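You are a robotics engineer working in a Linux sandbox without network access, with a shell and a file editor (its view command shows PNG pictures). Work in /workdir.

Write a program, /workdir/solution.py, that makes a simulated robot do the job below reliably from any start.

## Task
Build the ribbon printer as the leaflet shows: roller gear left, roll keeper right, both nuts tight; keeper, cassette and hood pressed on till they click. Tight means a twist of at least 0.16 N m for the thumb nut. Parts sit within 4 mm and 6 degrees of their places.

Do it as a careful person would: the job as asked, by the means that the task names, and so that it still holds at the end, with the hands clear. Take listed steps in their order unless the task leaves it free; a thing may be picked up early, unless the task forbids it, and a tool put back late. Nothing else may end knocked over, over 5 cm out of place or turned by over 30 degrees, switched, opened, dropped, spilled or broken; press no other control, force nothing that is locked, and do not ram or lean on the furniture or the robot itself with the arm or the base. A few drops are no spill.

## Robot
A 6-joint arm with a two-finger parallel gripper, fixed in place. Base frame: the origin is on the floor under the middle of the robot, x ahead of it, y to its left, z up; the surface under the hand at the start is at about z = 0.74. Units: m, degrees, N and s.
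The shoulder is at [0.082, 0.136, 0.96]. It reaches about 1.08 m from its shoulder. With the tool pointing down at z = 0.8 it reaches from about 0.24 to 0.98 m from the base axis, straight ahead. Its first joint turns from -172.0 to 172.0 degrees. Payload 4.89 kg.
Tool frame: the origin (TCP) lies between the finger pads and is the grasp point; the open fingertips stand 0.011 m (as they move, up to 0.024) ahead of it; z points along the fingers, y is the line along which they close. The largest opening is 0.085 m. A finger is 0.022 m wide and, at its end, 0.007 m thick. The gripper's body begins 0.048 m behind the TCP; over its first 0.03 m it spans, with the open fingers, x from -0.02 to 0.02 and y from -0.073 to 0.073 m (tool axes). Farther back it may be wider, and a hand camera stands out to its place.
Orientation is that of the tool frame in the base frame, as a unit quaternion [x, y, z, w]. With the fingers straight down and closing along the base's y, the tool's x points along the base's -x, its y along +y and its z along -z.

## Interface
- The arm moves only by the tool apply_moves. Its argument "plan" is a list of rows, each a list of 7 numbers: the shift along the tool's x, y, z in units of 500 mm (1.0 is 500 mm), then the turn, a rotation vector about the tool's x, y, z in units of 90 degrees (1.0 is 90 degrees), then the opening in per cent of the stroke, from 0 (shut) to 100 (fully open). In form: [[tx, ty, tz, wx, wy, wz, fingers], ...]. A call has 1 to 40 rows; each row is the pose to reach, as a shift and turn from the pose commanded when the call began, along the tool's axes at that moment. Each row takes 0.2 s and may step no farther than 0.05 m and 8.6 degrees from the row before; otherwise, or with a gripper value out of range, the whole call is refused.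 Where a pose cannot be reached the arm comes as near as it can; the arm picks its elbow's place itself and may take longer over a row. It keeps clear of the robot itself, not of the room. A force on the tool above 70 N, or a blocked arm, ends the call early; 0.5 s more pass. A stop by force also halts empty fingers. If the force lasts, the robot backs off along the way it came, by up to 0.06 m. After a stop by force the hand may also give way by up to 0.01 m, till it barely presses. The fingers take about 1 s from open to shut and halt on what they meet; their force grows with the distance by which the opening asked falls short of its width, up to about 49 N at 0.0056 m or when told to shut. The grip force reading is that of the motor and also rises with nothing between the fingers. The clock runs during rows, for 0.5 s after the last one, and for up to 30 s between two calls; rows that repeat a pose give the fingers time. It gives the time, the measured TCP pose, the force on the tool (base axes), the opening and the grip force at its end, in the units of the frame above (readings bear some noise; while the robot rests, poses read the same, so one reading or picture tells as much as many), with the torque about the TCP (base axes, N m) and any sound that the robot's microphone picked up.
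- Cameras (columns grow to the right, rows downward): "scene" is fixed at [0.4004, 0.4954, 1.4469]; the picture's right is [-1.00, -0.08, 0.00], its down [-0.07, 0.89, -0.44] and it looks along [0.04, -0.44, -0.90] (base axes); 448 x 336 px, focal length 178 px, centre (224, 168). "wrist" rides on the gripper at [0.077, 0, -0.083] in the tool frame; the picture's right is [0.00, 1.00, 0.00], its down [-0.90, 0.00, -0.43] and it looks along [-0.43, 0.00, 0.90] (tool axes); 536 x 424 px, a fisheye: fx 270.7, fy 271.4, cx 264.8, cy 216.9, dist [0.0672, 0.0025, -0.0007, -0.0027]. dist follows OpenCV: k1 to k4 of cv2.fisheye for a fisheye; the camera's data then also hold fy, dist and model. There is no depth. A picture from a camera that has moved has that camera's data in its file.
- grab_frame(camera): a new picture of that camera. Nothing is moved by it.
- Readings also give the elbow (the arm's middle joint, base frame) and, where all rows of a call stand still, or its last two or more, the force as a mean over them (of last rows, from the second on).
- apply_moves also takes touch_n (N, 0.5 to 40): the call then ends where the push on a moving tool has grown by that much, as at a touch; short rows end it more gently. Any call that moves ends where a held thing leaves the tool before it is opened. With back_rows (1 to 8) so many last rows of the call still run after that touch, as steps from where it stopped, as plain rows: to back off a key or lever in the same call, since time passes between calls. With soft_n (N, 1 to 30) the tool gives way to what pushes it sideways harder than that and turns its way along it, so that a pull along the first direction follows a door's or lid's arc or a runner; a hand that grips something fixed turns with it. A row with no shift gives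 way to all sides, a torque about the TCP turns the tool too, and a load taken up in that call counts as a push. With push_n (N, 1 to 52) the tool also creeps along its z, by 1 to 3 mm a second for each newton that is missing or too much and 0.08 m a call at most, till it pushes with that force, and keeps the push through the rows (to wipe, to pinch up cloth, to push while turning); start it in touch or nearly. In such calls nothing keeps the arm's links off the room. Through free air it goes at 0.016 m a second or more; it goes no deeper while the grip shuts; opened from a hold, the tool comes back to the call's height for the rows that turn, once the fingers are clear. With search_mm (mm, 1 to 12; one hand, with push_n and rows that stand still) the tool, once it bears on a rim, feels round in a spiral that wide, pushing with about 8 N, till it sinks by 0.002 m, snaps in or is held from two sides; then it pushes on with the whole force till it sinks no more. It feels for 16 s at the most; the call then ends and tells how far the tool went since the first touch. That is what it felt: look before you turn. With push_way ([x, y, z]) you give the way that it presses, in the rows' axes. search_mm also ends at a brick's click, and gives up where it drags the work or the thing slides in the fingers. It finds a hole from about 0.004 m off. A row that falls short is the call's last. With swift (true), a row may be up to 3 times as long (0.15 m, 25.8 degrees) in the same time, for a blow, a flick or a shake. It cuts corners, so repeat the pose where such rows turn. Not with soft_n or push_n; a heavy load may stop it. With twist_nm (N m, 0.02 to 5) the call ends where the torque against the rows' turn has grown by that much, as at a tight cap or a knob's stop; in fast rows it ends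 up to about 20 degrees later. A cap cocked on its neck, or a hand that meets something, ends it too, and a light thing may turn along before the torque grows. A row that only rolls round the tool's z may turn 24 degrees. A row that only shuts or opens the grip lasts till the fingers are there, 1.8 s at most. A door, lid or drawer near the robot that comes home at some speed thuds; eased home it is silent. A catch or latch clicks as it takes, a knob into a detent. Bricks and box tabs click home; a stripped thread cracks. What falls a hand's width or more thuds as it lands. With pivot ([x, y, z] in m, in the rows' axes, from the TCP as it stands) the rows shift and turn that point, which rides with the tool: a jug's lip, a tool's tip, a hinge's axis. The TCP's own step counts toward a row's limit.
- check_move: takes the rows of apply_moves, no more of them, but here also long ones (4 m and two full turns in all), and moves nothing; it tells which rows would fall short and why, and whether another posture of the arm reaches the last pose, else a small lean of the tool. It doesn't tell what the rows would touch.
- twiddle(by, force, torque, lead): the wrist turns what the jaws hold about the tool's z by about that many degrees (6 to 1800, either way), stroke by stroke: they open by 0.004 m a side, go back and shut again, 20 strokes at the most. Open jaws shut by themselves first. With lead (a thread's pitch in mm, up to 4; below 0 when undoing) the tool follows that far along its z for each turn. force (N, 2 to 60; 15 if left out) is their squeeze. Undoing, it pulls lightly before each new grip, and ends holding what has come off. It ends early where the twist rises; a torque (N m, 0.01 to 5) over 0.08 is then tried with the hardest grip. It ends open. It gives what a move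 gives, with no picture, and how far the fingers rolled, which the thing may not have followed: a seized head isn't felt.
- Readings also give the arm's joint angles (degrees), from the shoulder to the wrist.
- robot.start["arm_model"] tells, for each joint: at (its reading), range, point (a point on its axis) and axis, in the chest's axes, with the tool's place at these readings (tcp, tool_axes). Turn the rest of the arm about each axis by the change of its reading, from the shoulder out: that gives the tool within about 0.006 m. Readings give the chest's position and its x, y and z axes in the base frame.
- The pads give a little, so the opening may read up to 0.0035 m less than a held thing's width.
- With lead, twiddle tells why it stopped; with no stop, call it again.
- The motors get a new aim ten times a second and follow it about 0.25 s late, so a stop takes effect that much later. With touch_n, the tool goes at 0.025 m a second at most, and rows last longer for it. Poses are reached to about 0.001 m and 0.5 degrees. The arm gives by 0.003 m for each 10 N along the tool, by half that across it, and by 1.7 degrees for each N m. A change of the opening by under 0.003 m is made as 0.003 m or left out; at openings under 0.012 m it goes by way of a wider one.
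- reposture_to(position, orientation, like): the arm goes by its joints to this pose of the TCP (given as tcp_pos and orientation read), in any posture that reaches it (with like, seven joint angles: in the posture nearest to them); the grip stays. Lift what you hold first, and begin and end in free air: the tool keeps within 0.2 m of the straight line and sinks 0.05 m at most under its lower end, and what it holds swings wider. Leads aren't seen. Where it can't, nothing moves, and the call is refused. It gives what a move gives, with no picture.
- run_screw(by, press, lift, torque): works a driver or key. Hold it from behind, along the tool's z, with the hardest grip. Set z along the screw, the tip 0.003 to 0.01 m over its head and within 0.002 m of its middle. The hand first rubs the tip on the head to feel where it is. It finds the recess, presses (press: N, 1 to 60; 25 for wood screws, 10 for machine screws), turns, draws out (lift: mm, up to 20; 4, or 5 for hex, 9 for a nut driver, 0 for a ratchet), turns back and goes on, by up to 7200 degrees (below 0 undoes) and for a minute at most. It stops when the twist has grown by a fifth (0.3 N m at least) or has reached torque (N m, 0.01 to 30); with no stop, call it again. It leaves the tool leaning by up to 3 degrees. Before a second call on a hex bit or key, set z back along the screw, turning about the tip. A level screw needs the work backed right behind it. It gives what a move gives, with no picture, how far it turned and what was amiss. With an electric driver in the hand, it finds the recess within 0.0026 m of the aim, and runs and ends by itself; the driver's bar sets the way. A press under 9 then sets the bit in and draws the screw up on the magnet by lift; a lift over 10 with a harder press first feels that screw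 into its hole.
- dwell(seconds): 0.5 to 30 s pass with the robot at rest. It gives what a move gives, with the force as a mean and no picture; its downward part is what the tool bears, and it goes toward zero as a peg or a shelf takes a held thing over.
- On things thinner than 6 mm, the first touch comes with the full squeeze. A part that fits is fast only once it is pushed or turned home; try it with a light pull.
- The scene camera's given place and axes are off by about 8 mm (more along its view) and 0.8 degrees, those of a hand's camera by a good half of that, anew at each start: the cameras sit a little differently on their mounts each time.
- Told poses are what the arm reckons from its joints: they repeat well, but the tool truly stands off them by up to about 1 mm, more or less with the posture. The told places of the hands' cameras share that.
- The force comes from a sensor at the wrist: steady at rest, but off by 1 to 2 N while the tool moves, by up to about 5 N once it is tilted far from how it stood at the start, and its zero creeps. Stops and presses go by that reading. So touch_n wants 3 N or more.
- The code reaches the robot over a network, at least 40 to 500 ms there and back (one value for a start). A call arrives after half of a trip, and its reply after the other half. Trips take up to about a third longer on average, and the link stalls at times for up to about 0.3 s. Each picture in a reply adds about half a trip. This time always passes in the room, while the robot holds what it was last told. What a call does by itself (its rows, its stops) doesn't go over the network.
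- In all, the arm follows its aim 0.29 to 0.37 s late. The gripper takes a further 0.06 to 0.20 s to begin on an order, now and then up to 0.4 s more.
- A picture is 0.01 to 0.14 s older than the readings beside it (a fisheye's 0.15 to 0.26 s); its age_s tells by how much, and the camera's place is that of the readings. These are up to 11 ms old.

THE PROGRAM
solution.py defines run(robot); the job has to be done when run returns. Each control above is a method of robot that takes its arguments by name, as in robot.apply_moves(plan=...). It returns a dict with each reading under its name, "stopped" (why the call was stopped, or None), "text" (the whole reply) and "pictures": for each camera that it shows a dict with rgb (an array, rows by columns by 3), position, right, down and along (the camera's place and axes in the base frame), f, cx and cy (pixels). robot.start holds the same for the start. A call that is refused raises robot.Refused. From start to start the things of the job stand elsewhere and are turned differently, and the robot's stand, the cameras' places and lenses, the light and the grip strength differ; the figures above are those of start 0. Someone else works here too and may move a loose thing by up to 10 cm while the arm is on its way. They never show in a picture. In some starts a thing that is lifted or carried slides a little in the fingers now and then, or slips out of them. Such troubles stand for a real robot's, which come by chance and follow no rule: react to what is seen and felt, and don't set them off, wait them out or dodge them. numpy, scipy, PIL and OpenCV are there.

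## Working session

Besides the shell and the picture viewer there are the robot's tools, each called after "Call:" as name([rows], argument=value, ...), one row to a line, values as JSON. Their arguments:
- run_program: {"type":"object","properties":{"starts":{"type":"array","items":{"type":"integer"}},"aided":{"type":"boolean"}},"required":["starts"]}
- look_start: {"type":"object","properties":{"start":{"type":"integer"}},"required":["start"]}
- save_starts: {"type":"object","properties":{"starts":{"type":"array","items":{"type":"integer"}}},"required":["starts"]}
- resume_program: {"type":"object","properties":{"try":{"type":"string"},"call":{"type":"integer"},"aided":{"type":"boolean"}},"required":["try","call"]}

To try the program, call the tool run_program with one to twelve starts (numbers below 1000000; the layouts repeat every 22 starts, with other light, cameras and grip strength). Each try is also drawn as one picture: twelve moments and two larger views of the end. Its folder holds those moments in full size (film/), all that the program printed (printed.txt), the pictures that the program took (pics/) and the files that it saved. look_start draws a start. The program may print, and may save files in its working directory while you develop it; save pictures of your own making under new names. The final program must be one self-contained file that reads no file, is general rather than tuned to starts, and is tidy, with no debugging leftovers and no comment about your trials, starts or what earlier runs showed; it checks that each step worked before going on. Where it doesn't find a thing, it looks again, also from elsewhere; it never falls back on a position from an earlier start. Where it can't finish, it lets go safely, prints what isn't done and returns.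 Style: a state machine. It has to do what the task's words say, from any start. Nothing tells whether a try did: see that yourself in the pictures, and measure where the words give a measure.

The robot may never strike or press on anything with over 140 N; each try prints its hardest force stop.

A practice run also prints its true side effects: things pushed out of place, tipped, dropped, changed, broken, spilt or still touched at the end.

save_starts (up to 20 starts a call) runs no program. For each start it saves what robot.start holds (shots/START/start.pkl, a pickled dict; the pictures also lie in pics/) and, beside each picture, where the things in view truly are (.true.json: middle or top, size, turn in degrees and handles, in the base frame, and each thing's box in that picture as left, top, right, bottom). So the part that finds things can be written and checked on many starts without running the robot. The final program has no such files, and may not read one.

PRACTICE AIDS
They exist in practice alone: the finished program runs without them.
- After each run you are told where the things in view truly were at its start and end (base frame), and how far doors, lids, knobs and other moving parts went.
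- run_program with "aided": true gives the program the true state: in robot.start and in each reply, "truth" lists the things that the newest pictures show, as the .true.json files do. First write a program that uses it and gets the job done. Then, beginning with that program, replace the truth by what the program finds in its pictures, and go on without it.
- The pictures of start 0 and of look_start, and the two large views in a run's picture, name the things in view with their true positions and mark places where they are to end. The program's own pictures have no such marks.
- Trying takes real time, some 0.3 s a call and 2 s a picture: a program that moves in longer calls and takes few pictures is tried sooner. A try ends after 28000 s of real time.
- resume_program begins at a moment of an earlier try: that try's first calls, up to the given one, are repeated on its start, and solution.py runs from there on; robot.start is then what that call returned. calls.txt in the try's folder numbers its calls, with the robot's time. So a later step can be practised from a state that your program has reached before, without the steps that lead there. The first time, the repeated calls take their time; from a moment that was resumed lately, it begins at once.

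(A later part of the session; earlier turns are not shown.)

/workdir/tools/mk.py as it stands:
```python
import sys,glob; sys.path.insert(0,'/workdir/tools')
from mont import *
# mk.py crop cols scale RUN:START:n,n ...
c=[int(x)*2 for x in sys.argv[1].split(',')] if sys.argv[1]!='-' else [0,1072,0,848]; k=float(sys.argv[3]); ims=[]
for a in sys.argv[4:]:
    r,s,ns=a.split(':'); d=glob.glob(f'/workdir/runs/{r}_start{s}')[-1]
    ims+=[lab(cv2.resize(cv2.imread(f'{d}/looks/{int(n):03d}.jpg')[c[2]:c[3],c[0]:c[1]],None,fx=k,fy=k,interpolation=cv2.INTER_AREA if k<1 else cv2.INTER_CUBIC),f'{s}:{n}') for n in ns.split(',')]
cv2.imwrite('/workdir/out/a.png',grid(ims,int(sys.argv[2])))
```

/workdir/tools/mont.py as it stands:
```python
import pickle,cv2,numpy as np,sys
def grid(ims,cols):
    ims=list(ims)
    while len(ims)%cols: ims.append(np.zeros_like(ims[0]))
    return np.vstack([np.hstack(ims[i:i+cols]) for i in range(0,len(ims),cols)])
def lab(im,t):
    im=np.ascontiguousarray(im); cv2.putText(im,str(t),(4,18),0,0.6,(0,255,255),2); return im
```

```bash
cd /workdir; python tools/sm.py 026 | sed -E 's/tw10[0-9]+ tw9[0-9]+ //; s/table [0-9.]+ seat \[[^]]*\]//; s/STOP:stopped in row [0-9]+: it sank and bears again, or is held from two sides +//g; s/\(stopped in row[^}]*//; s/ +/ /g' | grep -vE "^ (roller|head|roll|reel) (cost[^ ]+ )?ins=-?[01]\.[0-9]$|^ nut . ins=[345]\.. tw[0-9]+\* tig=[0-9.]+$|^ (cassette|keeper|hood) ins=[0-9.-]+ \[snap\] pre=[0-9.-]+$|END" | cut -c1-560
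```

```text
== 026_start308
 spindle {sweep 4} {ex 10 True up[-0.01 0.96 -0.29] z20 flat 0.60 free 0.00} cost9.7/lean42/65 {glance roller 11 [-0.33 9.00 1.45][0.0 -0.4 -0.0]} ali[14]:block=0.00/0.0mm <find_guide> ali[16]:block=0.00/0.0mm ali[17]:block=0.00/0.0mm ins=0.2
 nut 2 {!! 37 the fingers didn't close squarely on the nut 2} <recover> {search nut 2 37} {ex 42 True up[0.00 0.00 1.00] z7 flat 0.70 free 0.72} {found 42} ins=5.0 tw210* tig=3.2
 hood ins=1.1 [snap] pre=-1.7 tic[82]:nut 2=0.18/0.1mm
== 026_start311
 spindle {sweep 2 cassette=0.49} {ex 8 True up[0.20 0.98 0.05] z31 flat 0.58 free 0.00} cost1.7/lean3/17/fitup-0.3 <set_down> {search spindle 12} {glance roller 14 [4.44 9.00 5.84][0.0 0.1 0.0]} {ex 17 True up[0.00 0.95 -0.30] z20 flat 0.68 free 0.69} {found 17} cost9.0/lean50/58 cpu-plan27 rea[18]:spindle=0.58/3.1mm ali[21]:block=0.22/0.9mm ali[22]:block=0.22/0.5mm ali[23]:block=0.24/0.3mm ins=0.2 ver[24]:block=0.20/1.0mm
 head rea[31]:head=0.68/5.8mm ins=0.1
 keeper SPIRAL ins=1.5 [snap] pre=-0.7
 hood rea[75]:hood=0.82/3.4mm ins=2.0 [snap] pre=0.6
== 026_start312
 spindle {sweep 3 cassette=0.46} {ex 9 True up[-0.00 0.00 1.00] z51 flat 0.80 free 0.00} ins=-1.2
 nut 2 STOP:stopped in row 5: the held thing left the tool {!! 36 the arm was stopped on its way } <recover> {search nut 2 36} {ex 41 True up[0.00 -0.00 -1.00] z7 flat 0.63 free 0.75} {found 41} cost9.2/lean35/55/turnup0.0 cpu-plan103 <set_down> {search nut 2 45} {ex 50 True up[0.86 -0.50 -0.00] z11 flat 0.71 free 0.71} {found 50} cost1.6/lean0/0/turnup0.0 cpu-plan38 <set_down> {search nut 2 54} {ex 59 True up[0.86 -0.51 0.00] z11 flat 0.76 free 0.77} {found 59} cost8.8/lean35/55/turnup1.0 <set_down> ins=5.2 tw202* tig=1.2
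 roll STOP:stopped in row 6: the held thing left the tool {!! 78 the arm was stopped on its way } <recover> {search roll 78} {ex 83 True up[0.00 0.00 1.00] z25 flat 0.82 free 0.84} {found 83} ins=-0.1
== 026_start313
 spindle {sweep 3 cassette=0.43 spindle=0.49} {ex 8 True up[0.00 0.00 1.00] z16 flat 0.82 free 0.00} {ex 10 True up[0.00 0.96 0.29] z36 flat 0.57 free 0.00} cost6.3/lean21/52 G[14]2.1mm/0.8 ins=0.1
 cassette cost7.2/lean36/36/fitup1.0 <set_down> ins=4.1 [snap] pre=-3.3
 hood STOP:stopped in row 4: the held thing left the tool {!! 73 the hood didn't come up} <recover> {search hood 73} {ex 78 True up[0.00 0.00 1.00] z24 flat 0.66 free 0.64} {found 78} cpu-plan19 ins=1.6 [snap] pre=-2.6
== 026_start316
 spindle {sweep 4 spindle=0.42} {ex 10 True up[-0.01 0.93 0.38] z37 flat 0.61 free 0.00} cost6.1/lean10/58 G[14]6.3mm/0.5 ins=0.3
 head cost9.8/lean38/38/fetchup1.0 <set_down> G[30]2.6mm/0.3 ins=-0.5
 cassette rea[45]:cassette=0.74/3.1mm G[48]3.6mm/0.2 ins=0.7 [snap] pre=-6.8
 reel cost7.8/lean45/45 G[66]8.7mm/1.5 ins=1.0
== 026_start317
 spindle {sweep 3} {ex 9 True up[-0.00 -0.00 1.00] z51 flat 0.69 free 0.00} ins=-1.3
 cassette G[44]3.8mm/2.0 ins=2.0 [snap] pre=-0.8
 hood ins=2.5 [snap] pre=-1.5 tic[74]:nut 2=0.21/0.4mm
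== 026_start320
 spindle {sweep 4 hood=0.42} {ex 10 True up[-0.01 0.00 1.00] z51 flat 0.74 free 0.00} {ex 11 True up[0.00 0.00 1.00] z24 flat 0.71 free 0.00} ins=-0.8
 cassette SPIRAL ins=1.7 [snap] pre=-3.6 ver[49]:body=0.61/3.6mm
 hood cost7.6/lean36/36 rea[68]:hood=0.70/3.7mm G[71]6.5mm/1.1 ins=1.7 [snap] pre=-7.6
== 026_start321
 spindle {sweep 3 cassette=0.49} {ex 9 True up[-0.06 0.86 0.51] z39 flat 0.59 free 0.00} cost7.1/lean15/52 ins=0.4
 nut 1 STOP:stopped in row 9: the held thing left the tool {!! 33 the arm was stopped on its way } <recover> {search nut 1 33} {ex 38 True up[0.00 0.00 1.00] z7 flat 0.79 free 0.78} {found 38} ins=4.7 tw201* tig=2.1
 cassette STOP:stopped in row 10: the held thing left the tool {!! 55 the arm was stopped on its way } <recover> {search cassette 55} {glance hood 57 [13.71 -2.06 0.00][0.0 0.0 -0.0]} {ex 60 True up[0.00 0.00 1.00] z16 flat 0.79 free 0.79} {found 60} cpu-plan26 ins=1.6 [snap] pre=0.2
 keeper SPIRAL ins=1.2 [snap] pre=-1.2
 hood cost6.6/lean36/36 G[90]3.0mm/0.3 ins=2.3 [snap] pre=0.3
== 026_start322
 spindle {sweep 3} {ex 9 True up[0.00 -0.00 1.00] z51 flat 0.77 free 0.00} ins=-1.0
== 026_start324
 spindle {sweep 3} {ex 9 True up[0.07 0.95 -0.30] z20 flat 0.75 free 0.00} cost0.4/lean0/0/fitup-0.3 <set_down> {search spindle 13} {glance roller 15 [0.17 -9.00 4.38][0.0 0.2 0.0]} {ex 18 True up[0.05 0.95 -0.30] z20 flat 0.80 free 0.82} {found 18} cost9.0/lean49/58 cpu-plan24 {glance roller 19 [-0.45 9.00 -3.88][0.0 0.0 0.0]} ins=-0.1
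== 026_start325
 spindle {sweep 3} {ex 9 True up[-0.00 -0.00 1.00] z50 flat 0.80 free 0.00} ins=-1.5
 roller rea[16]:roller=0.13/2.4mm ins=-0.5
 hood ins=2.4 [snap] pre=-1.9 tic[74]:nut 2=0.22/0.3mm
== 026_start326
 spindle {sweep 4 cassette=0.36 block=0.00} {!! 7 the pictures of the printer body don't agree} <recover> {sweep 4 roller=0.00 keeper=0.00} {!! 14 the pictures of the printer body don't agree} <recover> {sweep 4 cassette=0.40} {!! 21 the pictures of the printer body don't agree} <recover> {sweep 4 cassette=0.49} {!! 28 the pictures of the printer body don't agree} <recover> {sweep 4 roller=0.00 keeper=0.00} {!! 35 the pictures of the printer body don't agree} <recover> {sweep 4 cassette=0.42} {!! 42 the pictures of the printer body don't agree} <recover>
```

```bash
cd /workdir; grep -n "fit body\|calibrat\|state" runs/026_start326/log.txt | head -60; wc -l dev/*.py
```

```text
12:calibrate spindle
19:     fit body 0.39 [-0.46 -0.68 0.00][0.0 0.0 0.1]
34:calibrate spindle
41:     fit body 0.40 [-0.22 0.58 0.00][0.0 0.0 0.0]
56:calibrate spindle
63:     fit body 0.37 [-0.94 -1.72 0.00][0.0 0.0 0.0]
78:calibrate spindle
85:     fit body 0.41 [-0.38 -0.67 0.00][0.0 0.0 -0.0]
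100:calibrate spindle
107:     fit body 0.40 [-0.19 0.57 0.00][0.0 0.0 -0.0]
122:calibrate spindle
129:     fit body 0.38 [-0.24 -0.89 0.00][0.0 0.0 0.0]
144:calibrate spindle
151:     fit body 0.41 [-0.10 -0.30 0.00][0.0 0.0 0.0]
166:calibrate spindle
173:     fit body 0.40 [-0.04 0.71 0.00][0.0 0.0 -0.0]
188:calibrate spindle
195:     fit body 0.38 [-0.21 -0.84 0.00][0.0 0.0 0.0]
210:calibrate spindle
217:     fit body 0.41 [-0.12 -0.33 0.00][0.0 0.0 0.0]
    87 dev/a_head.py
    76 dev/b_kin.py
   144 dev/c_solid.py
    78 dev/d_parts.py
   287 dev/e_view.py
    16 dev/ex1.py
    13 dev/ex2.py
    33 dev/ex3.py
    11 dev/ex4.py
    18 dev/ex5.py
   166 dev/f_find.py
   126 dev/g_arm.py
   209 dev/h_scene.py
   221 dev/i_plan.py
    31 dev/j_jobs.py
   273 dev/k_watch.py
   419 dev/l_build.py
    38 dev/lib0.py
    19 dev/t_drop.py
    20 dev/t_early.py
    36 dev/t_odd.py
    52 dev/x_arm.py
   120 dev/z_debug.py
  2493 total
```

```bash
cd /workdir; cat dev/k_watch.py
```

```text
# ---------------------------------------------------------------- keeping track of things

THINGS = ("body", "roller", "head", "nut 1", "nut 2", "cassette", "spindle", "roll", "keeper", "hood", "block")
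CERTAIN, SURE, FAIR, LIKELY, FAINT = 0.6, 0.45, 0.38, 0.3, 0.2
LOOKING = 0.07


class Watcher:
    """Moves the hand about the table and keeps the scene up to date from its camera."""

    def __init__(self, robot):
        self.arm = Arm(robot)
        self.scene = Scene(self.arm.model, 0.74)
        self.planner = Planner(self.scene)
        self.held = self.grasp = self.first_grasp = self.first_down = self.illusion = None
        self.lost, self.barren = {}, collections.defaultdict(list)

    # Getting about

    @property
    def load(self):
        return None if self.held is None else apply(self.grasp, skin_of(kind_of(self.held)))

    def go(self, goal, opening=None):
        """Travels to a tool pose along a clear way and comes to rest there."""
        arm = self.arm
        path = self.scene.route(arm.tool, goal, max(arm.opening, opening or 0), self.load)
        if path is None:
            raise Trouble("there is no clear way for the hand")
        arm.asked = arm.asked if opening is None else opening
        if not arm.follow(path + [goal] * 3):
            raise Trouble(f"the arm was stopped on its way ({arm.stopped})")

    def viewpoints(self, point, height=0.115):
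        return self.planner.viewpoints(point, LOOKING if self.held is None else self.arm.opening, self.load, height)

    def look_at(self, point, skip=0, height=0.115):
        """A picture of this point from above; skipping the handiest viewpoints gives another side."""
        choices = self.viewpoints(point, height)
        if not choices:
            raise Trouble("there is no place to look from")
        self.go(choices[skip % len(choices)][1], LOOKING if self.held is None else None)
        return self.arm.look()

    def touch_table(self):
        """Feels for the table's height at a bare spot."""
        arm, scene = self.arm, self.scene
        for spot in scene.open_spots(0.035, scene.middle("body")):
            tool = pose(tool_down(bearing(spot - arm.model.base) + 180), spot + UP * (fingertip(0) + 0.025))
            if scene.room(shifted(tool, -0.02 * UP), 0.03) < 0.004:
                continue
            self.go(tool, 0.0)
            arm.look()
            touched = not arm.shift(-0.04 * UP, 0.003, touch_n=4)
            height = arm.tool[2, 3] - fingertip(0)
            arm.shift(0.04 * UP)
            if touched and abs(height - scene.table) < 0.012:
                return height
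        raise Trouble("the table wasn't felt")

    # Things on the table

    def hiding(self, view, name):
        """All that may hide the named thing in this picture."""
        carried = [] if self.held in (name, None) else [(shape_of(self.held), view.tool @ self.grasp)]
        return self.scene.blockers(name) + carried

    def fit(self, name, views, T, spread=None):
        """A thing's pose near T as these pictures show it, and a score from 0 to 1."""
        shape, blockers = shape_of(name), self.hiding(views[-1], name)
        propped = name == "spindle" and T[2, 2] < 0.98
        free = spread or ((5, 5, 3, 4, 4, 5) if propped else (5, 5, 0.7, 0, 0, 4))
        F, support = refine(views, shape, T, free, blockers=blockers)
        likes = np.array([resemblance(view, shape, F, blockers=blockers, on_wood=False) for view in views])[..., 0]
        if spread is None and not propped:
            F[2, 3] = T[2, 3]
        return F, support * np.average(likes[:, 0], weights=likes[:, 1] + 1e-6)

    def sightings(self, name, view, near, within):
        """Where the picture may show this thing, and not its twin or a known likeness, the likeliest first."""
        scene = self.scene
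        twins = [scene.middle(other) for other in scene.poses if other != name and kind_of(other) == kind_of(name)]
        twins += self.barren[name]
        hints = []
        if name == "block" and "spindle" in scene.poses and scene.poses["spindle"][2, 2] > 0.98:
            hints = [vec(*scene.middle("spindle")[:2], scene.table)]
        found = sightings(view, kind_of(name), scene.table, near, within, self.hiding(view, name), hints)
        return sorted([(score, T) for score, T in found
                       if all(np.linalg.norm(apply(T, shape_of(name).centre) - twin) > 0.018 for twin in twins)],
                      key=lambda f: -f[0])

    def relocate(self, name, view, within=0.15):
        """Updates where a thing is from this picture; tells whether it was found there."""
        scene = self.scene
        T, score = self.fit(name, [view], scene.poses[name])
        found = score > SURE or (score > FAINT and apart(T, scene.poses[name])[0] < 2.5 * MM)
        if score < CERTAIN and within and name not in scene.bases:
            for rival, there in self.sightings(name, view, scene.middle(name), within)[:1]:
                if rival > max(FAIR, score + 0.1 * found):
                    T, found = there, True
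        if found:
            scene.move(name, T)
        return found

    def glance(self, view, name, doubt=0.15):
        """Looks afresh for any other loose thing that scores under the doubt at its place in this picture."""
        scene = self.scene
        for other in [other for other in THINGS if other in scene.poses and other not in (name, *scene.bases)]:
            if not best_views([view], scene.middle(other)) or np.linalg.norm(view.eye - scene.middle(other)) > 0.35:
                continue
            if self.fit(other, [view], scene.poses[other])[1] < doubt:
                for score, T in self.sightings(other, view, scene.middle(other), 0.12)[:1]:
                    if score > SURE:
                        scene.move(other, T)

    def tumbled_fits(self, name, views, point):
        """Poses of any kind near this point, each with its score: for a part that may have fallen."""
        scene, fits = self.scene, []
        for middle in scene.blobs(views, name, point, 0.06, 1):
            for guess in any_poses(views, kind_of(name), middle, self.hiding(views[-1], name)):
                T, score = self.fit(name, views, guess, (4, 4, 4, 10, 10, 10))
                skin = apply(T, skin_of(kind_of(name)))
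                sunk = -np.percentile(np.minimum(scene.gaps(skin, (name,)), skin[:, 2] - scene.table), 5)
                fits.append((T, score - 0.04 - max(0.0, sunk - 2 * MM) / 0.02))
        return fits

    def examine(self, name, point):
        """Looks closely at a place, from several sides unless one leaves no doubt; notes the thing if it is there."""
        may_tumble = name in self.lost and kind_of(name) in RESTS
        views, found = [], []
        if not self.viewpoints(point):
            self.barren[name].append(point)
            return False
        for skip in (0, 3, 4)[:2 + may_tumble]:
            views.append(self.look_at(point, skip))
            found += self.sightings(name, views[-1], point, 0.07)[:2]
            if name != "spindle" and not may_tumble and found and found[0][0] > CERTAIN:
                break
        guesses = [T for _, T in found] + ([self.scene.poses[name]] if name in self.scene.poses else [])
        T, score = max((self.fit(name, views, T) for T in guesses), key=lambda f: f[1], default=(None, 0))
        if may_tumble:
            rival, better = max(self.tumbled_fits(name, views, point), key=lambda f: f[1], default=(None, 0))
            if better > score:
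                distance, angle = (1, 0) if T is None else apart(nearest_alike(name, rival, T), T)
                T, score = T if distance < 3 * MM and angle < 6 else rival, better
        if score < (LIKELY if may_tumble else FAIR):
            if score < FAINT:
                self.barren[name].append(point)
            return False
        self.scene.move(name, T)
        self.lost.pop(name, None)
        self.barren.pop(name, None)
        return True

    def sweep(self, names, radius):
        """Pans over the table until it has shown these things; notes them and gives the pictures and the scores."""
        scene, base = self.scene, self.arm.model.base * (1, 1, 0)
        views, scores = [], dict.fromkeys(names, 0.0)
        first = bearing(self.arm.tool[:3, 3] - base)

        def look(angle):
            tool = pose(tool_down(angle + 180), base + heading(angle) * radius + UP * (scene.table + 0.33))
            self.go(tool, FULL_OPENING if self.held is None else None)
            views.append(self.arm.look())
            for name in sorted((name for name in names if scores[name] < CERTAIN), key=scores.get):
                for score, T in self.sightings(name, views[-1], views[-1].eye, 0.55)[:1]:
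                    if score > max(scores[name], LIKELY):
                        scores[name] = score
                        scene.move(name, T)
            return views[-1]

        def table_ahead(view, angle, way):
            fan = np.array([np.outer(np.arange(0.45, 1.0, 0.02), heading(angle + way * more)) for more in (14, 24, 34)])
            pixels = view.project(base + UP * scene.table + fan)
            return ((view.sample("wood", pixels) > 0.4) & view.shows(pixels)).sum()

        middle = look(first)
        for way in sorted((1, -1), key=lambda w: -table_ahead(middle, first, w)):
            view = middle
            for angle in first + way * 22 * np.arange(1, 6):
                body_ahead = "body" in names and "body" in scene.poses \
                    and way * wrap(bearing(scene.middle("body") - base) - angle) > -24
                if abs(angle) > 140 or table_ahead(view, angle - way * 22, way) < 5 \
                        or (min(scores.values()) > SURE and not body_ahead):
                    break
                view = look(angle)
        return views, scores

    def lose(self, name):
        """Notes that a thing has to be looked for, round the place where it was, before it is used again."""
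        self.lost[name] = self.scene.middle(name) if name in self.scene.poses else None

    def search(self, name):
        """Finds a lost thing: first round its last place, then all over the table."""
        scene, place = self.scene, self.lost[name]
        place = None if place is None else vec(*place[:2], scene.table)
        if place is not None and self.viewpoints(place, 0.22):
            views = [self.look_at(place, skip, 0.22) for skip in (0, 3)]
            self.glance(views[0], name, 1.0)
            if any(self.examine(name, point) for point in self.leads(name, views, place, 0.3)):
                return
        for radius in (0.47, 0.78, 0.6):
            views = self.sweep([name], radius)[0]
            if any(self.examine(name, point) for point in self.leads(name, views, scene.middle("body"), 0.7)):
                return
        self.barren.pop(name, None)
        raise Trouble(f"the {name} wasn't found", weight=5)

    def leads(self, name, views, near, within):
        """Points at which a closer look may show the thing, the likeliest first."""
        scene = self.scene
        seen = sorted([(score, apply(T, shape_of(name).centre)) for view in views
                       for score, T in self.sightings(name, view, near, within)], key=lambda f: -f[0])
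        points = [point for score, point in seen if score > FAIR]
        points += scene.blobs(views, name, near, within) if kind_of(name) in RESTS else []
        if name in scene.poses:
            still_there = self.fit(name, views, scene.poses[name])[1] > FAINT
            points.insert(0 if still_there else len(points), scene.middle(name))
        points += [point for score, point in seen if score > FAINT]
        chosen = []
        for point in points:
            if all(np.linalg.norm((point - other)[:2]) > 0.04 for other in chosen + self.barren[name]):
                chosen.append(point)
        return chosen[:4]

    # The thing in the hand

    def fit_held(self, view, guess, wide=False):
        """How the held part seems to sit in the fingers, near this guess, and a score from 0 to about 1."""
        shape, level = shape_of(self.held), tool_axes(-UP, view.tool[:3, 1])
        spread, reaches = ((3, 1, 4, 1.5, 8, 1.5), (14, 9, 5, 3)) if wide else ((0.7, 1, 1.5, 0.7, 1, 0.7), (4, 3, 2, 2))
        T, support = refine([view], shape, view.tool @ guess, spread, level, apply(view.tool, (0, 0, 0.015)), reaches)
        return inverse(view.tool) @ T, support * (0.4 + resemblance(view, shape, T, on_wood=False)[0][0]) / 1.2

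    def note_grasp(self, name, view):
        """Takes a thing out of the scene and into the hand, and learns how far its picture misleads there."""
        self.held, self.first_down = name, self.arm.downward
        self.grasp = self.first_grasp = inverse(view.tool) @ self.scene.poses[name]
        self.illusion = inverse(self.fit_held(view, self.grasp)[0]) @ self.grasp
        self.scene.remove(name)

    def note_squaring(self, name, view):
        """Notes how far the closing fingers have turned a part that they took askew."""
        T, closing = self.scene.poses[name], bearing(view.tool[:3, 1])
        middle = self.scene.middle(name)
        between = middle + view.tool[:3, 1] * (view.tool[:3, 1] @ (view.tool[:3, 3] - middle))
        askew = wrap(closing - bearing(T[:3, 1]), 180)
        guesses = [flat_pose(between, askew * share) @ shifted(T, -middle) for share in np.linspace(0, 1, 7)]
        self.scene.put(name, max((self.fit(name, [view], guess) for guess in guesses), key=lambda f: f[1])[0])

    def gauge_grasp(self, view, settled=False):
        """Measures how the held part sits in the fingers, where it may have slid or swung; tells whether it shows.

        Once it has settled near its seat, among shadows and other edges, only a plain change is believed."""
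        ways = [self.arm.downward] + [self.first_down] * (angle_between(self.arm.downward, self.first_down) > 20)
        slid = [shifted(self.first_grasp, slide * MM * vec(*way)) for way in ways for slide in (-6, -3, 3, 6, 9, 12, 15)]
        swung = [self.fit_held(view, guess, wide=True)[0] @ self.illusion for guess in [self.first_grasp] + slid[1::2]]
        guesses = [(self.first_grasp, 0)] + [(guess, 0.05) for guess in slid] + [(guess, 0.09) for guess in swung]
        fits = [(*self.fit_held(view, guess), doubt) for guess, doubt in guesses]
        seeming, score, doubt = max(fits, key=lambda f: f[1] - f[2] * (2 if settled else 1))
        if doubt or not settled:
            self.grasp = seeming @ self.illusion
        if doubt:
            self.first_grasp = self.grasp
        return score > LIKELY


def best_views(views, point):
    """Those pictures that show the point, the one with the nearest and steepest look at it first."""
    shown = [view for view in views if view.shows(view.project(point + plan_grid(np.zeros(3), 0.015, 0.015))).all()]
    return sorted(shown, key=lambda view: np.linalg.norm((view.eye - point) * (2, 2, 1)))
```

```bash
cd /workdir; cat dev/l_build.py
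```

```text
# ---------------------------------------------------------------- the state machine

CLEARANCE, HOVER = 0.018, 0.007
NUT_GRIP, NUT_TWIST, NUT_TRAVEL = HOLDS["nut"][0].tool(0, 0), 0.24, 1440
MOST_MISHAPS, MOST_ATTEMPTS = 9, 20


class Builder(Watcher):
    """Each state is a method that does its step, checks it and returns the next state."""

    def __init__(self, robot):
        super().__init__(robot)
        self.todo = list(JOBS)
        self.views, self.doubtful = [], []
        self.move, self.final, self.width = None, False, 0.0
        self.stage, self.guide_stands = self.survey, False
        self.mishaps = self.attempts = self.jams = 0

    def run(self):
        state = self.survey
        while state is not None:
            try:
                state = state()
            except Exception as trouble:
                print(f"Mishap: {trouble}.")
                self.mishaps += getattr(trouble, "weight", 2)
                state = self.recover if self.mishaps <= MOST_MISHAPS and self.todo else self.give_up

    @property
    def job(self):
        return self.todo[0]

    @property
    def seat(self):
        return self.scene.poses[self.job.base] @ self.job.seat

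    @property
    def above_seat(self):
        return (self.arm.tool @ self.grasp)[2, 3] - self.seat[2, 3]

    def tool_for(self, goal, like):
        """The tool pose, near the one given, that puts the held part at the goal."""
        return nearest_alike(self.held, goal, like @ self.grasp) @ inverse(self.grasp)

    def upright_over(self, tool, opening):
        """Brings the hand, fingers straight down, to just over this pose; a round part may be met from any side."""
        name = self.job.part
        options = [tool @ pose(turn(UP, spin)) for spin in range(0, 360, 15 if is_round(name) else 180)]
        for option in sorted(options, key=lambda T: apart(T, self.arm.tool)[1]):
            if self.planner.price(name, option, opening, [0.03 * UP]) is not None:
                self.go(shifted(option, 0.03 * UP), opening)
                return option
        raise Trouble(f"there is no room for the hand over the {name}")

    def note_leaflet(self):
        leaflet = find_leaflet(self.views, self.scene.poses["body"][:3, 3], self.scene.blockers())
        if leaflet is not None:
            self.scene.put("leaflet", leaflet)

    def note_rest(self):
        roller = self.scene.poses["roller"]
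        if 0.015 < roller[2, 3] - self.scene.table < 0.024 and abs(roller[2, 2]) < 0.02:
            self.scene.put("rest", flat_pose(vec(*roller[:2, 3], self.scene.table), bearing(roller[:3, 2])))

    def let_go(self, way=0.035):
        arm = self.arm
        self.scene.put(self.held, arm.tool @ self.grasp)
        self.held = None
        arm.grip(self.move.opening if self.move.hold.use == "fetch" else self.move.hold.width + 0.008)
        if way:
            arm.line(backed(arm.tool, way), 0.012, hold=2)

    # Getting to know the table

    def survey(self):
        scene = self.scene
        self.views, scores = self.sweep(THINGS, (0.6, 0.75, 0.48)[self.mishaps % 3])
        if scores["body"] < FAIR:
            raise Trouble("the printer body wasn't seen")
        self.doubtful = [name for name in THINGS if scores[name] < SURE and name != "body"]
        self.note_leaflet()
        scene.chart(self.views)
        return self.calibrate

    def calibrate(self):
        arm, scene = self.arm, self.scene
        middle = scene.middle("body")
        views = best_views(self.views, middle)[:2]
        choices = dict(self.planner.viewpoints(middle, FULL_OPENING, height=0.11))
        for sides in ((45, 90, 135), (180,), (315, 270, 225)):
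            for side in [side for side in sides if side in choices][:1]:
                self.go(choices[side], FULL_OPENING)
                views.append(arm.look())
                self.views.append(views[-1])
        body = calibrate(arm.lens, views, SHAPES["body"], scene.poses["body"])
        if self.fit("body", views, body)[1] < SURE:
            raise Trouble("the pictures of the printer body don't agree")
        scene.put("body", body)
        for name in [name for name in THINGS if name in scene.poses and name != "body"]:
            if not any(self.relocate(name, view, 0.03) for view in best_views(self.views, scene.middle(name))[:3]):
                self.doubtful.append(name)
        self.note_leaflet()
        scene.chart(self.views)
        self.stage = self.feel_table
        return self.feel_table

    def feel_table(self):
        arm, scene = self.arm, self.scene
        rise = self.touch_table() - scene.table
        scene.table += rise
        scene.poses = {name: shifted(T, rise * UP) for name, T in scene.poses.items()}
        arm.lens.correct(inverse(CAMERA_SEAT) @ shifted(arm.lens.seat, -rise * UP))
        self.stage = self.take_stock
        return self.take_stock

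    def take_stock(self):
        scene = self.scene
        for name in sorted({"spindle", *self.doubtful}, key=THINGS.index):
            if name not in scene.poses or not self.examine(name, scene.middle(name)):
                scene.remove(name)
                self.lose(name)
                self.search(name)
        self.note_rest()
        if np.linalg.norm((scene.middle("spindle") - scene.middle("block"))[:2]) < 0.004:
            scene.put("spindle", shifted(scene.poses["spindle"], UP * (self.seat - scene.poses["spindle"])[2, 3]))
            scene.bases["spindle"] = "block"
            self.todo.pop(0)
        self.stage, self.mishaps = self.plan, 0
        return self.plan

    # Fetching a part

    def plan(self):
        if not self.todo:
            return self.finish
        job, scene = self.job, self.scene
        self.attempts += 1
        if self.attempts > MOST_ATTEMPTS:
            return self.give_up
        was_lost = job.part in self.lost
        for name in (job.base, job.part):
            if name in self.lost:
                self.search(name)
        T = scene.poses[job.part]
        seat = nearest_alike(job.part, self.seat, T)
        offset = (T - seat)[:3, 3]
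        if was_lost and np.linalg.norm(offset[:2]) < 2.5 * MM and offset[2] < job.slack and apart(T, seat)[1] < 5:
            return self.meet_nut if kind_of(job.part) == "nut" else self.tick_off if job.push_fit is None else self.press_on
        self.move = self.planner.next_move(job.part, T, self.seat, job.entry + CLEARANCE) or self.planner.tug(job.part, T)
        if self.move is None:
            self.lose(job.part)
            raise Trouble(f"there is no room to take the {job.part}", weight=4)
        self.final = apart(self.move.goal, self.seat)[0] < 1 * MM
        return self.reach

    def reach(self):
        arm, scene, name = self.arm, self.scene, self.job.part
        before = scene.poses[name]
        self.go(backed(self.move.pick, APPROACH), self.move.opening)
        view = arm.look()
        self.glance(view, name)
        if not self.relocate(name, view):
            self.lose(name)
            raise Trouble(f"the {name} isn't where it was")
        if name == "roller":
            self.note_rest()
        now = nearest_alike(name, scene.poses[name], before)
        scene.put(name, now)
        self.move = self.move._replace(pick=now @ inverse(before) @ self.move.pick)
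        distance, angle = apart(before, now)
        if distance > 0.005 or angle > 6 or scene.room(self.move.pick, self.move.opening, (name,)) < 0:
            return self.plan
        return self.tug if self.move.hold.use == "tug" else self.take

    def tug(self):
        """Draws a hemmed-in part into the open by whatever the fingers can get at, and has it looked for there."""
        arm, scene, name, move = self.arm, self.scene, self.job.part, self.move
        arm.line(backed(move.pick, 0.035), hold=1)
        if arm.line(move.pick, 0.005, hold=2, touch_n=6):
            arm.grip(0)
            grasp, way = inverse(arm.tool) @ scene.poses[name], (move.place - move.pick)[:3, 3]
            lifted = arm.shift(way * UP, 0.005, touch_n=15)
            arm.shift(way * (1, 1, 0) if lifted else 0.03 * unit(way * (1, 1, 0)), 0.005, touch_n=15)
            arm.shift((scene.table - arm.tool[2, 3]) * UP, 0.003, touch_n=4)
            scene.put(name, arm.tool @ grasp)
            arm.grip(move.opening)
        arm.line(backed(arm.tool, APPROACH), 0.012, hold=2)
        self.lose(name)
        return self.plan

    def take(self):
        arm, name, hold = self.arm, self.job.part, self.move.hold
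        askew = hold.use == "fetch"
        arm.line(backed(self.move.pick, 0.035), hold=1)
        met = not arm.line(self.move.pick, 0.005, hold=2, touch_n=6)
        if not met:
            arm.grip(hold.width - (0.018 if askew else 0.008))
        if met or not (arm.opening > hold.width - 0.014 if askew else -0.005 < arm.opening - hold.width < 0.003):
            self.lose(name)
            raise Trouble(f"the fingers didn't close squarely on the {name}")
        view = arm.look()
        if askew:
            self.note_squaring(name, view)
        else:
            self.relocate(name, view, 0)
        self.note_grasp(name, view)
        self.width, self.jams, self.guide_stands = arm.opening, 0, False
        if not arm.shift(UP * (0.034 if name == "reel" else 0.015), 0.008, hold=2):
            raise Trouble(f"the {name} didn't come up")
        self.gauge_grasp(arm.look())
        return self.carry

    def carry(self):
        goal, rise = (self.seat, self.job.entry + CLEARANCE) if self.final else (self.move.goal, CLEARANCE)
        self.go(self.tool_for(shifted(goal, rise * UP), self.move.place))
        return self.align if self.final else self.set_down

    def set_down(self):
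        arm, name, goal = self.arm, self.held, self.move.goal
        self.gauge_grasp(arm.look())
        tool = self.tool_for(goal, arm.tool)
        arm.line(shifted(tool, HOVER * UP))
        arm.line(shifted(tool, -0.02 * UP), 0.003, touch_n=4)
        self.let_go()
        T = self.scene.poses[name]
        if T[2, 2] < 0.99 or abs(T[2, 3] - self.scene.table) > 3 * MM:
            self.lose(name)
        return self.plan

    def put_aside(self):
        """Chooses a bare spot at which the held part can be put down as it sits in the fingers now."""
        tool = self.planner.way_down(self.held, self.arm.tool, self.grasp, self.arm.opening + 0.008)
        if tool is None:
            raise Trouble(f"there is no place to put the {self.held} down")
        self.move, self.final = self.move._replace(place=tool, goal=tool @ self.grasp), False
        return self.carry

    # Fitting it

    def align(self):
        arm, job = self.arm, self.job
        for looked in range(4):
            view = arm.look()
            if not self.gauge_grasp(view, settled=looked > 0):
                raise Trouble(f"the {job.part} doesn't show well in the fingers")
            if not self.relocate(job.guide, view) and not self.guide_stands:
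                return self.find_guide
            if self.scene.room(self.tool_for(self.seat, arm.tool), arm.opening + 0.004) < -0.5 * MM:
                return self.put_aside
            goal = self.tool_for(shifted(self.seat, (job.entry + HOVER) * UP), arm.tool)
            aside, (distance, angle) = np.linalg.norm((goal - arm.tool)[:2, 3]), apart(goal, arm.tool)
            if aside < 0.6 * MM and distance < 2 * MM and angle < 0.5:
                break
            if aside > 0.008:
                return self.carry
            arm.line(goal, 0.01, hold=3)
        return self.insert

    def find_guide(self):
        """Looks from above for what the part goes on, when that doesn't show past the part in the fingers."""
        guide, before = self.job.guide, self.seat
        if not self.relocate(guide, self.look_at(self.seat[:3, 3], 0, 0.16)):
            self.lose(guide)
            self.search(guide)
        self.guide_stands = apart(before, self.seat)[0] < 3 * MM
        return self.carry

    def insert(self):
        arm, job = self.arm, self.job
        arm.heard.clear()
        above, below = (self.tool_for(shifted(self.seat, rise * UP), arm.tool) for rise in (job.entry + HOVER, -2 * MM))
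        arm.follow([above] + straight(above, below, 0.003), touch_n=5)
        for _ in range(2):
            if self.above_seat > job.slack and arm.opening > self.width - 0.003:
                arm.follow([arm.tool] * 4, push_n=10, search_mm=3, push_way=arm.downward)
                arm.shift(-(self.above_seat + 2 * MM) * UP, 0.003, touch_n=5)
        if self.above_seat > job.slack or arm.opening < self.width - 0.003:
            self.jams += 1
            raise Trouble(f"the {job.part} didn't go in")
        if job.push_fit is not None:
            return self.press
        return self.regrip_nut if kind_of(job.part) == "nut" else self.release

    def regrip_nut(self):
        """Lets the nut go on its stud and stands the hand upright over it."""
        arm, on_stud = self.arm, shifted(self.seat, self.above_seat * UP)
        self.let_go(0)
        self.scene.put(self.job.part, on_stud)
        arm.line(pose(tool_axes(-UP, arm.tool[:3, 1]), (on_stud @ NUT_GRIP)[:3, 3]), 0.005, hold=2)
        return self.tighten

    def meet_nut(self):
        """Brings the fingers round a nut that sits on its stud already."""
        on_stud = shifted(self.seat, (self.scene.poses[self.job.part] - self.seat)[2, 3] * UP)
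        if not self.arm.line(self.upright_over(on_stud @ NUT_GRIP, 0.033), 0.005, hold=2, touch_n=6):
            raise Trouble(f"the fingers met something over {self.job.part}")
        return self.tighten

    def tighten(self):
        """Runs the nut down till its twist rises; one that binds early is eased back and run down once more."""
        arm, turned, eased = self.arm, 0, False
        for _ in range(8):
            turned += arm.screw(1080, force=15, torque=NUT_TWIST)
            if "rose to the torque" not in (arm.stopped or ""):
                continue
            if turned > NUT_TRAVEL or eased:
                arm.line(backed(arm.tool, 0.035), 0.012, hold=2)
                return self.verify
            arm.screw(-360, force=30)
            eased = True
        self.lose(self.job.part)
        raise Trouble(f"{self.job.part} didn't come tight", weight=3)

    def press(self):
        self.arm.push_home(48)
        if not self.arm.clicked and self.above_seat > 3 * MM:
            self.jams += 1
            raise Trouble(f"the {self.job.part} didn't go home")
        return self.release

    def release(self):
        self.let_go()
        return self.verify if self.job.push_fit is None or self.arm.clicked else self.press_on

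    def press_on(self):
        """Presses a push fit with the fingertips, when the grip alone didn't bring it home."""
        arm, (opening, height) = self.arm, self.job.push_fit
        tool = self.upright_over(self.seat @ pose(tool_down(180), UP * (height + fingertip(opening))), opening)
        arm.line(shifted(tool, -0.003 * UP), 0.003, touch_n=6)
        arm.push_home(52)
        arm.shift(0.035 * UP, hold=2)
        if not arm.clicked:
            raise Trouble(f"the {self.job.part} didn't click")
        return self.verify

    def verify(self):
        """Sees that the part is in its seat. A click or the nut's twist outweighs a poor picture."""
        job, scene = self.job, self.scene
        for skip in (None, 0, 3):
            view = self.arm.look() if skip is None else self.look_at(self.seat[:3, 3], skip)
            self.relocate(job.base, view, 0)
            seat = nearest_alike(job.part, self.seat, scene.poses[job.part])
            T, score = self.fit(job.part, [view], seat, (1.5, 1.5, 1.5, 1, 1, 1))
            if score > 0.8 * LIKELY and apart(T, seat)[0] < 3.5 * MM:
                scene.put(job.part, T)
                return self.tick_off
        if job.push_fit is not None or kind_of(job.part) == "nut":
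            return self.tick_off
        self.lose(job.part)
        raise Trouble(f"the {job.part} isn't in its seat")

    def tick_off(self):
        job, scene = self.job, self.scene
        seat = nearest_alike(job.part, self.seat, scene.poses[job.part])
        play = (scene.poses[job.part] - seat)[:3, 3] * (1, 1, 0) * (job.base != "body")
        scene.put(job.part, shifted(seat, play))
        scene.bases[job.part] = job.base
        if job.part == "keeper":
            scene.put("reel", scene.poses["spindle"])
            for name in ("spindle", "roll", "keeper"):
                scene.remove(name)
            scene.bases["reel"] = "block"
        self.todo.pop(0)
        self.mishaps = self.attempts = 0
        return self.plan

    # Mishaps and the end

    def recover(self):
        """Frees the hand, sees whether it still holds its part, and takes the step up again."""
        arm = self.arm
        if self.held is not None:
            arm.dwell()
            if arm.opening < self.width - 0.004:
                self.lost[self.held] = apply(arm.tool @ self.grasp, shape_of(self.held).centre)
                self.held = None
        if self.held is None:
            if self.move is not None and arm.opening < self.move.opening - 0.004:
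                arm.grip(min(self.move.opening, arm.opening + 0.01))
            if arm.tool[2, 3] < self.scene.table + 0.16:
                arm.line(backed(arm.tool, 0.04), 0.012, hold=2)
            return self.stage
        rise = self.job.entry + HOVER - self.above_seat
        if np.linalg.norm((arm.tool @ self.grasp - self.seat)[:2, 3]) < 0.02 and rise > 0:
            arm.shift(rise * UP, 0.006, hold=2)
        self.gauge_grasp(arm.look())
        self.guide_stands = False
        return self.put_aside if self.jams >= 2 or self.mishaps % 3 == 0 else self.carry

    def give_up(self):
        arm = self.arm
        try:
            if self.held is not None:
                self.put_aside()
                self.carry()
                self.set_down()
        except Trouble:
            if self.held is not None:
                arm.shift(-0.3 * UP, 0.005, touch_n=5)
                self.let_go()
        arm.shift(0.05 * UP)
        print("Not done:", ", ".join(f"{job.part} on {job.base}" for job in self.todo) or "the last look")
        return None

    def finish(self):
        """Takes the hand clear and looks over the parts that show from above."""
        scene, view = self.scene, self.look_at(self.scene.middle("body"), height=0.16)
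        self.relocate("body", view, 0)
        print("The printer is built.")
        for name in ("head", "nut 1", "nut 2", "cassette", "hood"):
            if self.fit(name, [view], scene.poses[name])[1] < FAINT:
                print(f"The last picture doesn't show the {name} well.")
        return None


def run(robot):
    Builder(robot).run()
```

```bash
cd /workdir; sed -n 1,60p runs/026_start326/log.txt; python tools/mk.py - 3 0.9 026:326:1,2,3,5,6,7
```

```text
survey spindle
   2s apply 6  d [95.9 21.7 18.9] z329.8 w85.1/0   
   look 1
   29s apply 9  d [-92.1 209.3 0.0] z329.9 w85.1/0   
   look 2
   40s apply 9  d [-162.8 159.8 0.6] z330.4 w85.1/0   
   look 3
   48s apply 9  d [-211.3 88.0 0.3] z330.7 w85.1/0   
   look 4
     NOTE sweep 4 cassette=0.36 block=0.00
     cpu 43
calibrate spindle
   61s apply 31  d [479.7 -347.5 -183.4] z147.5 w85.1/0   
   look 5
   67s apply 23  d [-1.2 1.2 -3.2] z144.4 w85.1/0   
   look 6
   72s apply 23  d [0.1 -0.5 0.9] z144.9 w85.1/0   
   look 7
     fit body 0.39 [-0.46 -0.68 0.00][0.0 0.0 0.1]
     NOTE !! 7 the pictures of the printer body don't agree
recover spindle
   76s apply 6  d [0.6 0.1 39.9] z185.1 w85.1/0   
survey spindle
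   82s apply 23  d [97.7 40.2 144.8] z329.9 w85.1/0   
   look 8
   108s apply 11  d [-156.0 239.5 0.1] z329.8 w85.1/0   
   look 9
   120s apply 11  d [-234.7 163.9 -1.2] z328.7 w85.1/0   
   look 10
   135s apply 25  d [443.7 -686.3 -0.8] z328.0 w85.1/0   
   look 11
     NOTE sweep 4 roller=0.00 keeper=0.00
     cpu 51
calibrate spindle
   150s apply 20  d [-147.7 246.5 -184.8] z143.1 w85.1/0   
   look 12
   156s apply 23  d [-1.4 0.3 2.2] z145.4 w85.1/0   
   look 13
   161s apply 23  d [-0.3 -1.2 -0.8] z144.3 w85.1/0   
   look 14
     fit body 0.40 [-0.22 0.58 0.00][0.0 0.0 0.0]
     NOTE !! 14 the pictures of the printer body don't agree
recover spindle
   166s apply 6  d [0.0 0.8 39.6] z184.1 w85.1/0   
survey spindle
   171s apply 23  d [-154.4 -63.8 146.5] z330.6 w85.1/0   
   look 15
   199s apply 8  d [-101.2 153.5 -0.4] z329.8 w85.1/0   
   look 16
   207s apply 8  d [-150.5 104.1 -0.1] z330.1 w85.1/0   
   look 17
   216s apply 17  d [288.8 -435.8 0.2] z330.3 w85.1/0   
   look 18
     NOTE sweep 4 cassette=0.40
     cpu 43
calibrate spindle
   228s apply 20  d [120.8 236.0 -185.1] z145.0 w85.1/0   
   look 19
   234s apply 23  d [-1.6 0.4 0.0] z145.3 w85.1/0   
   look 20
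```

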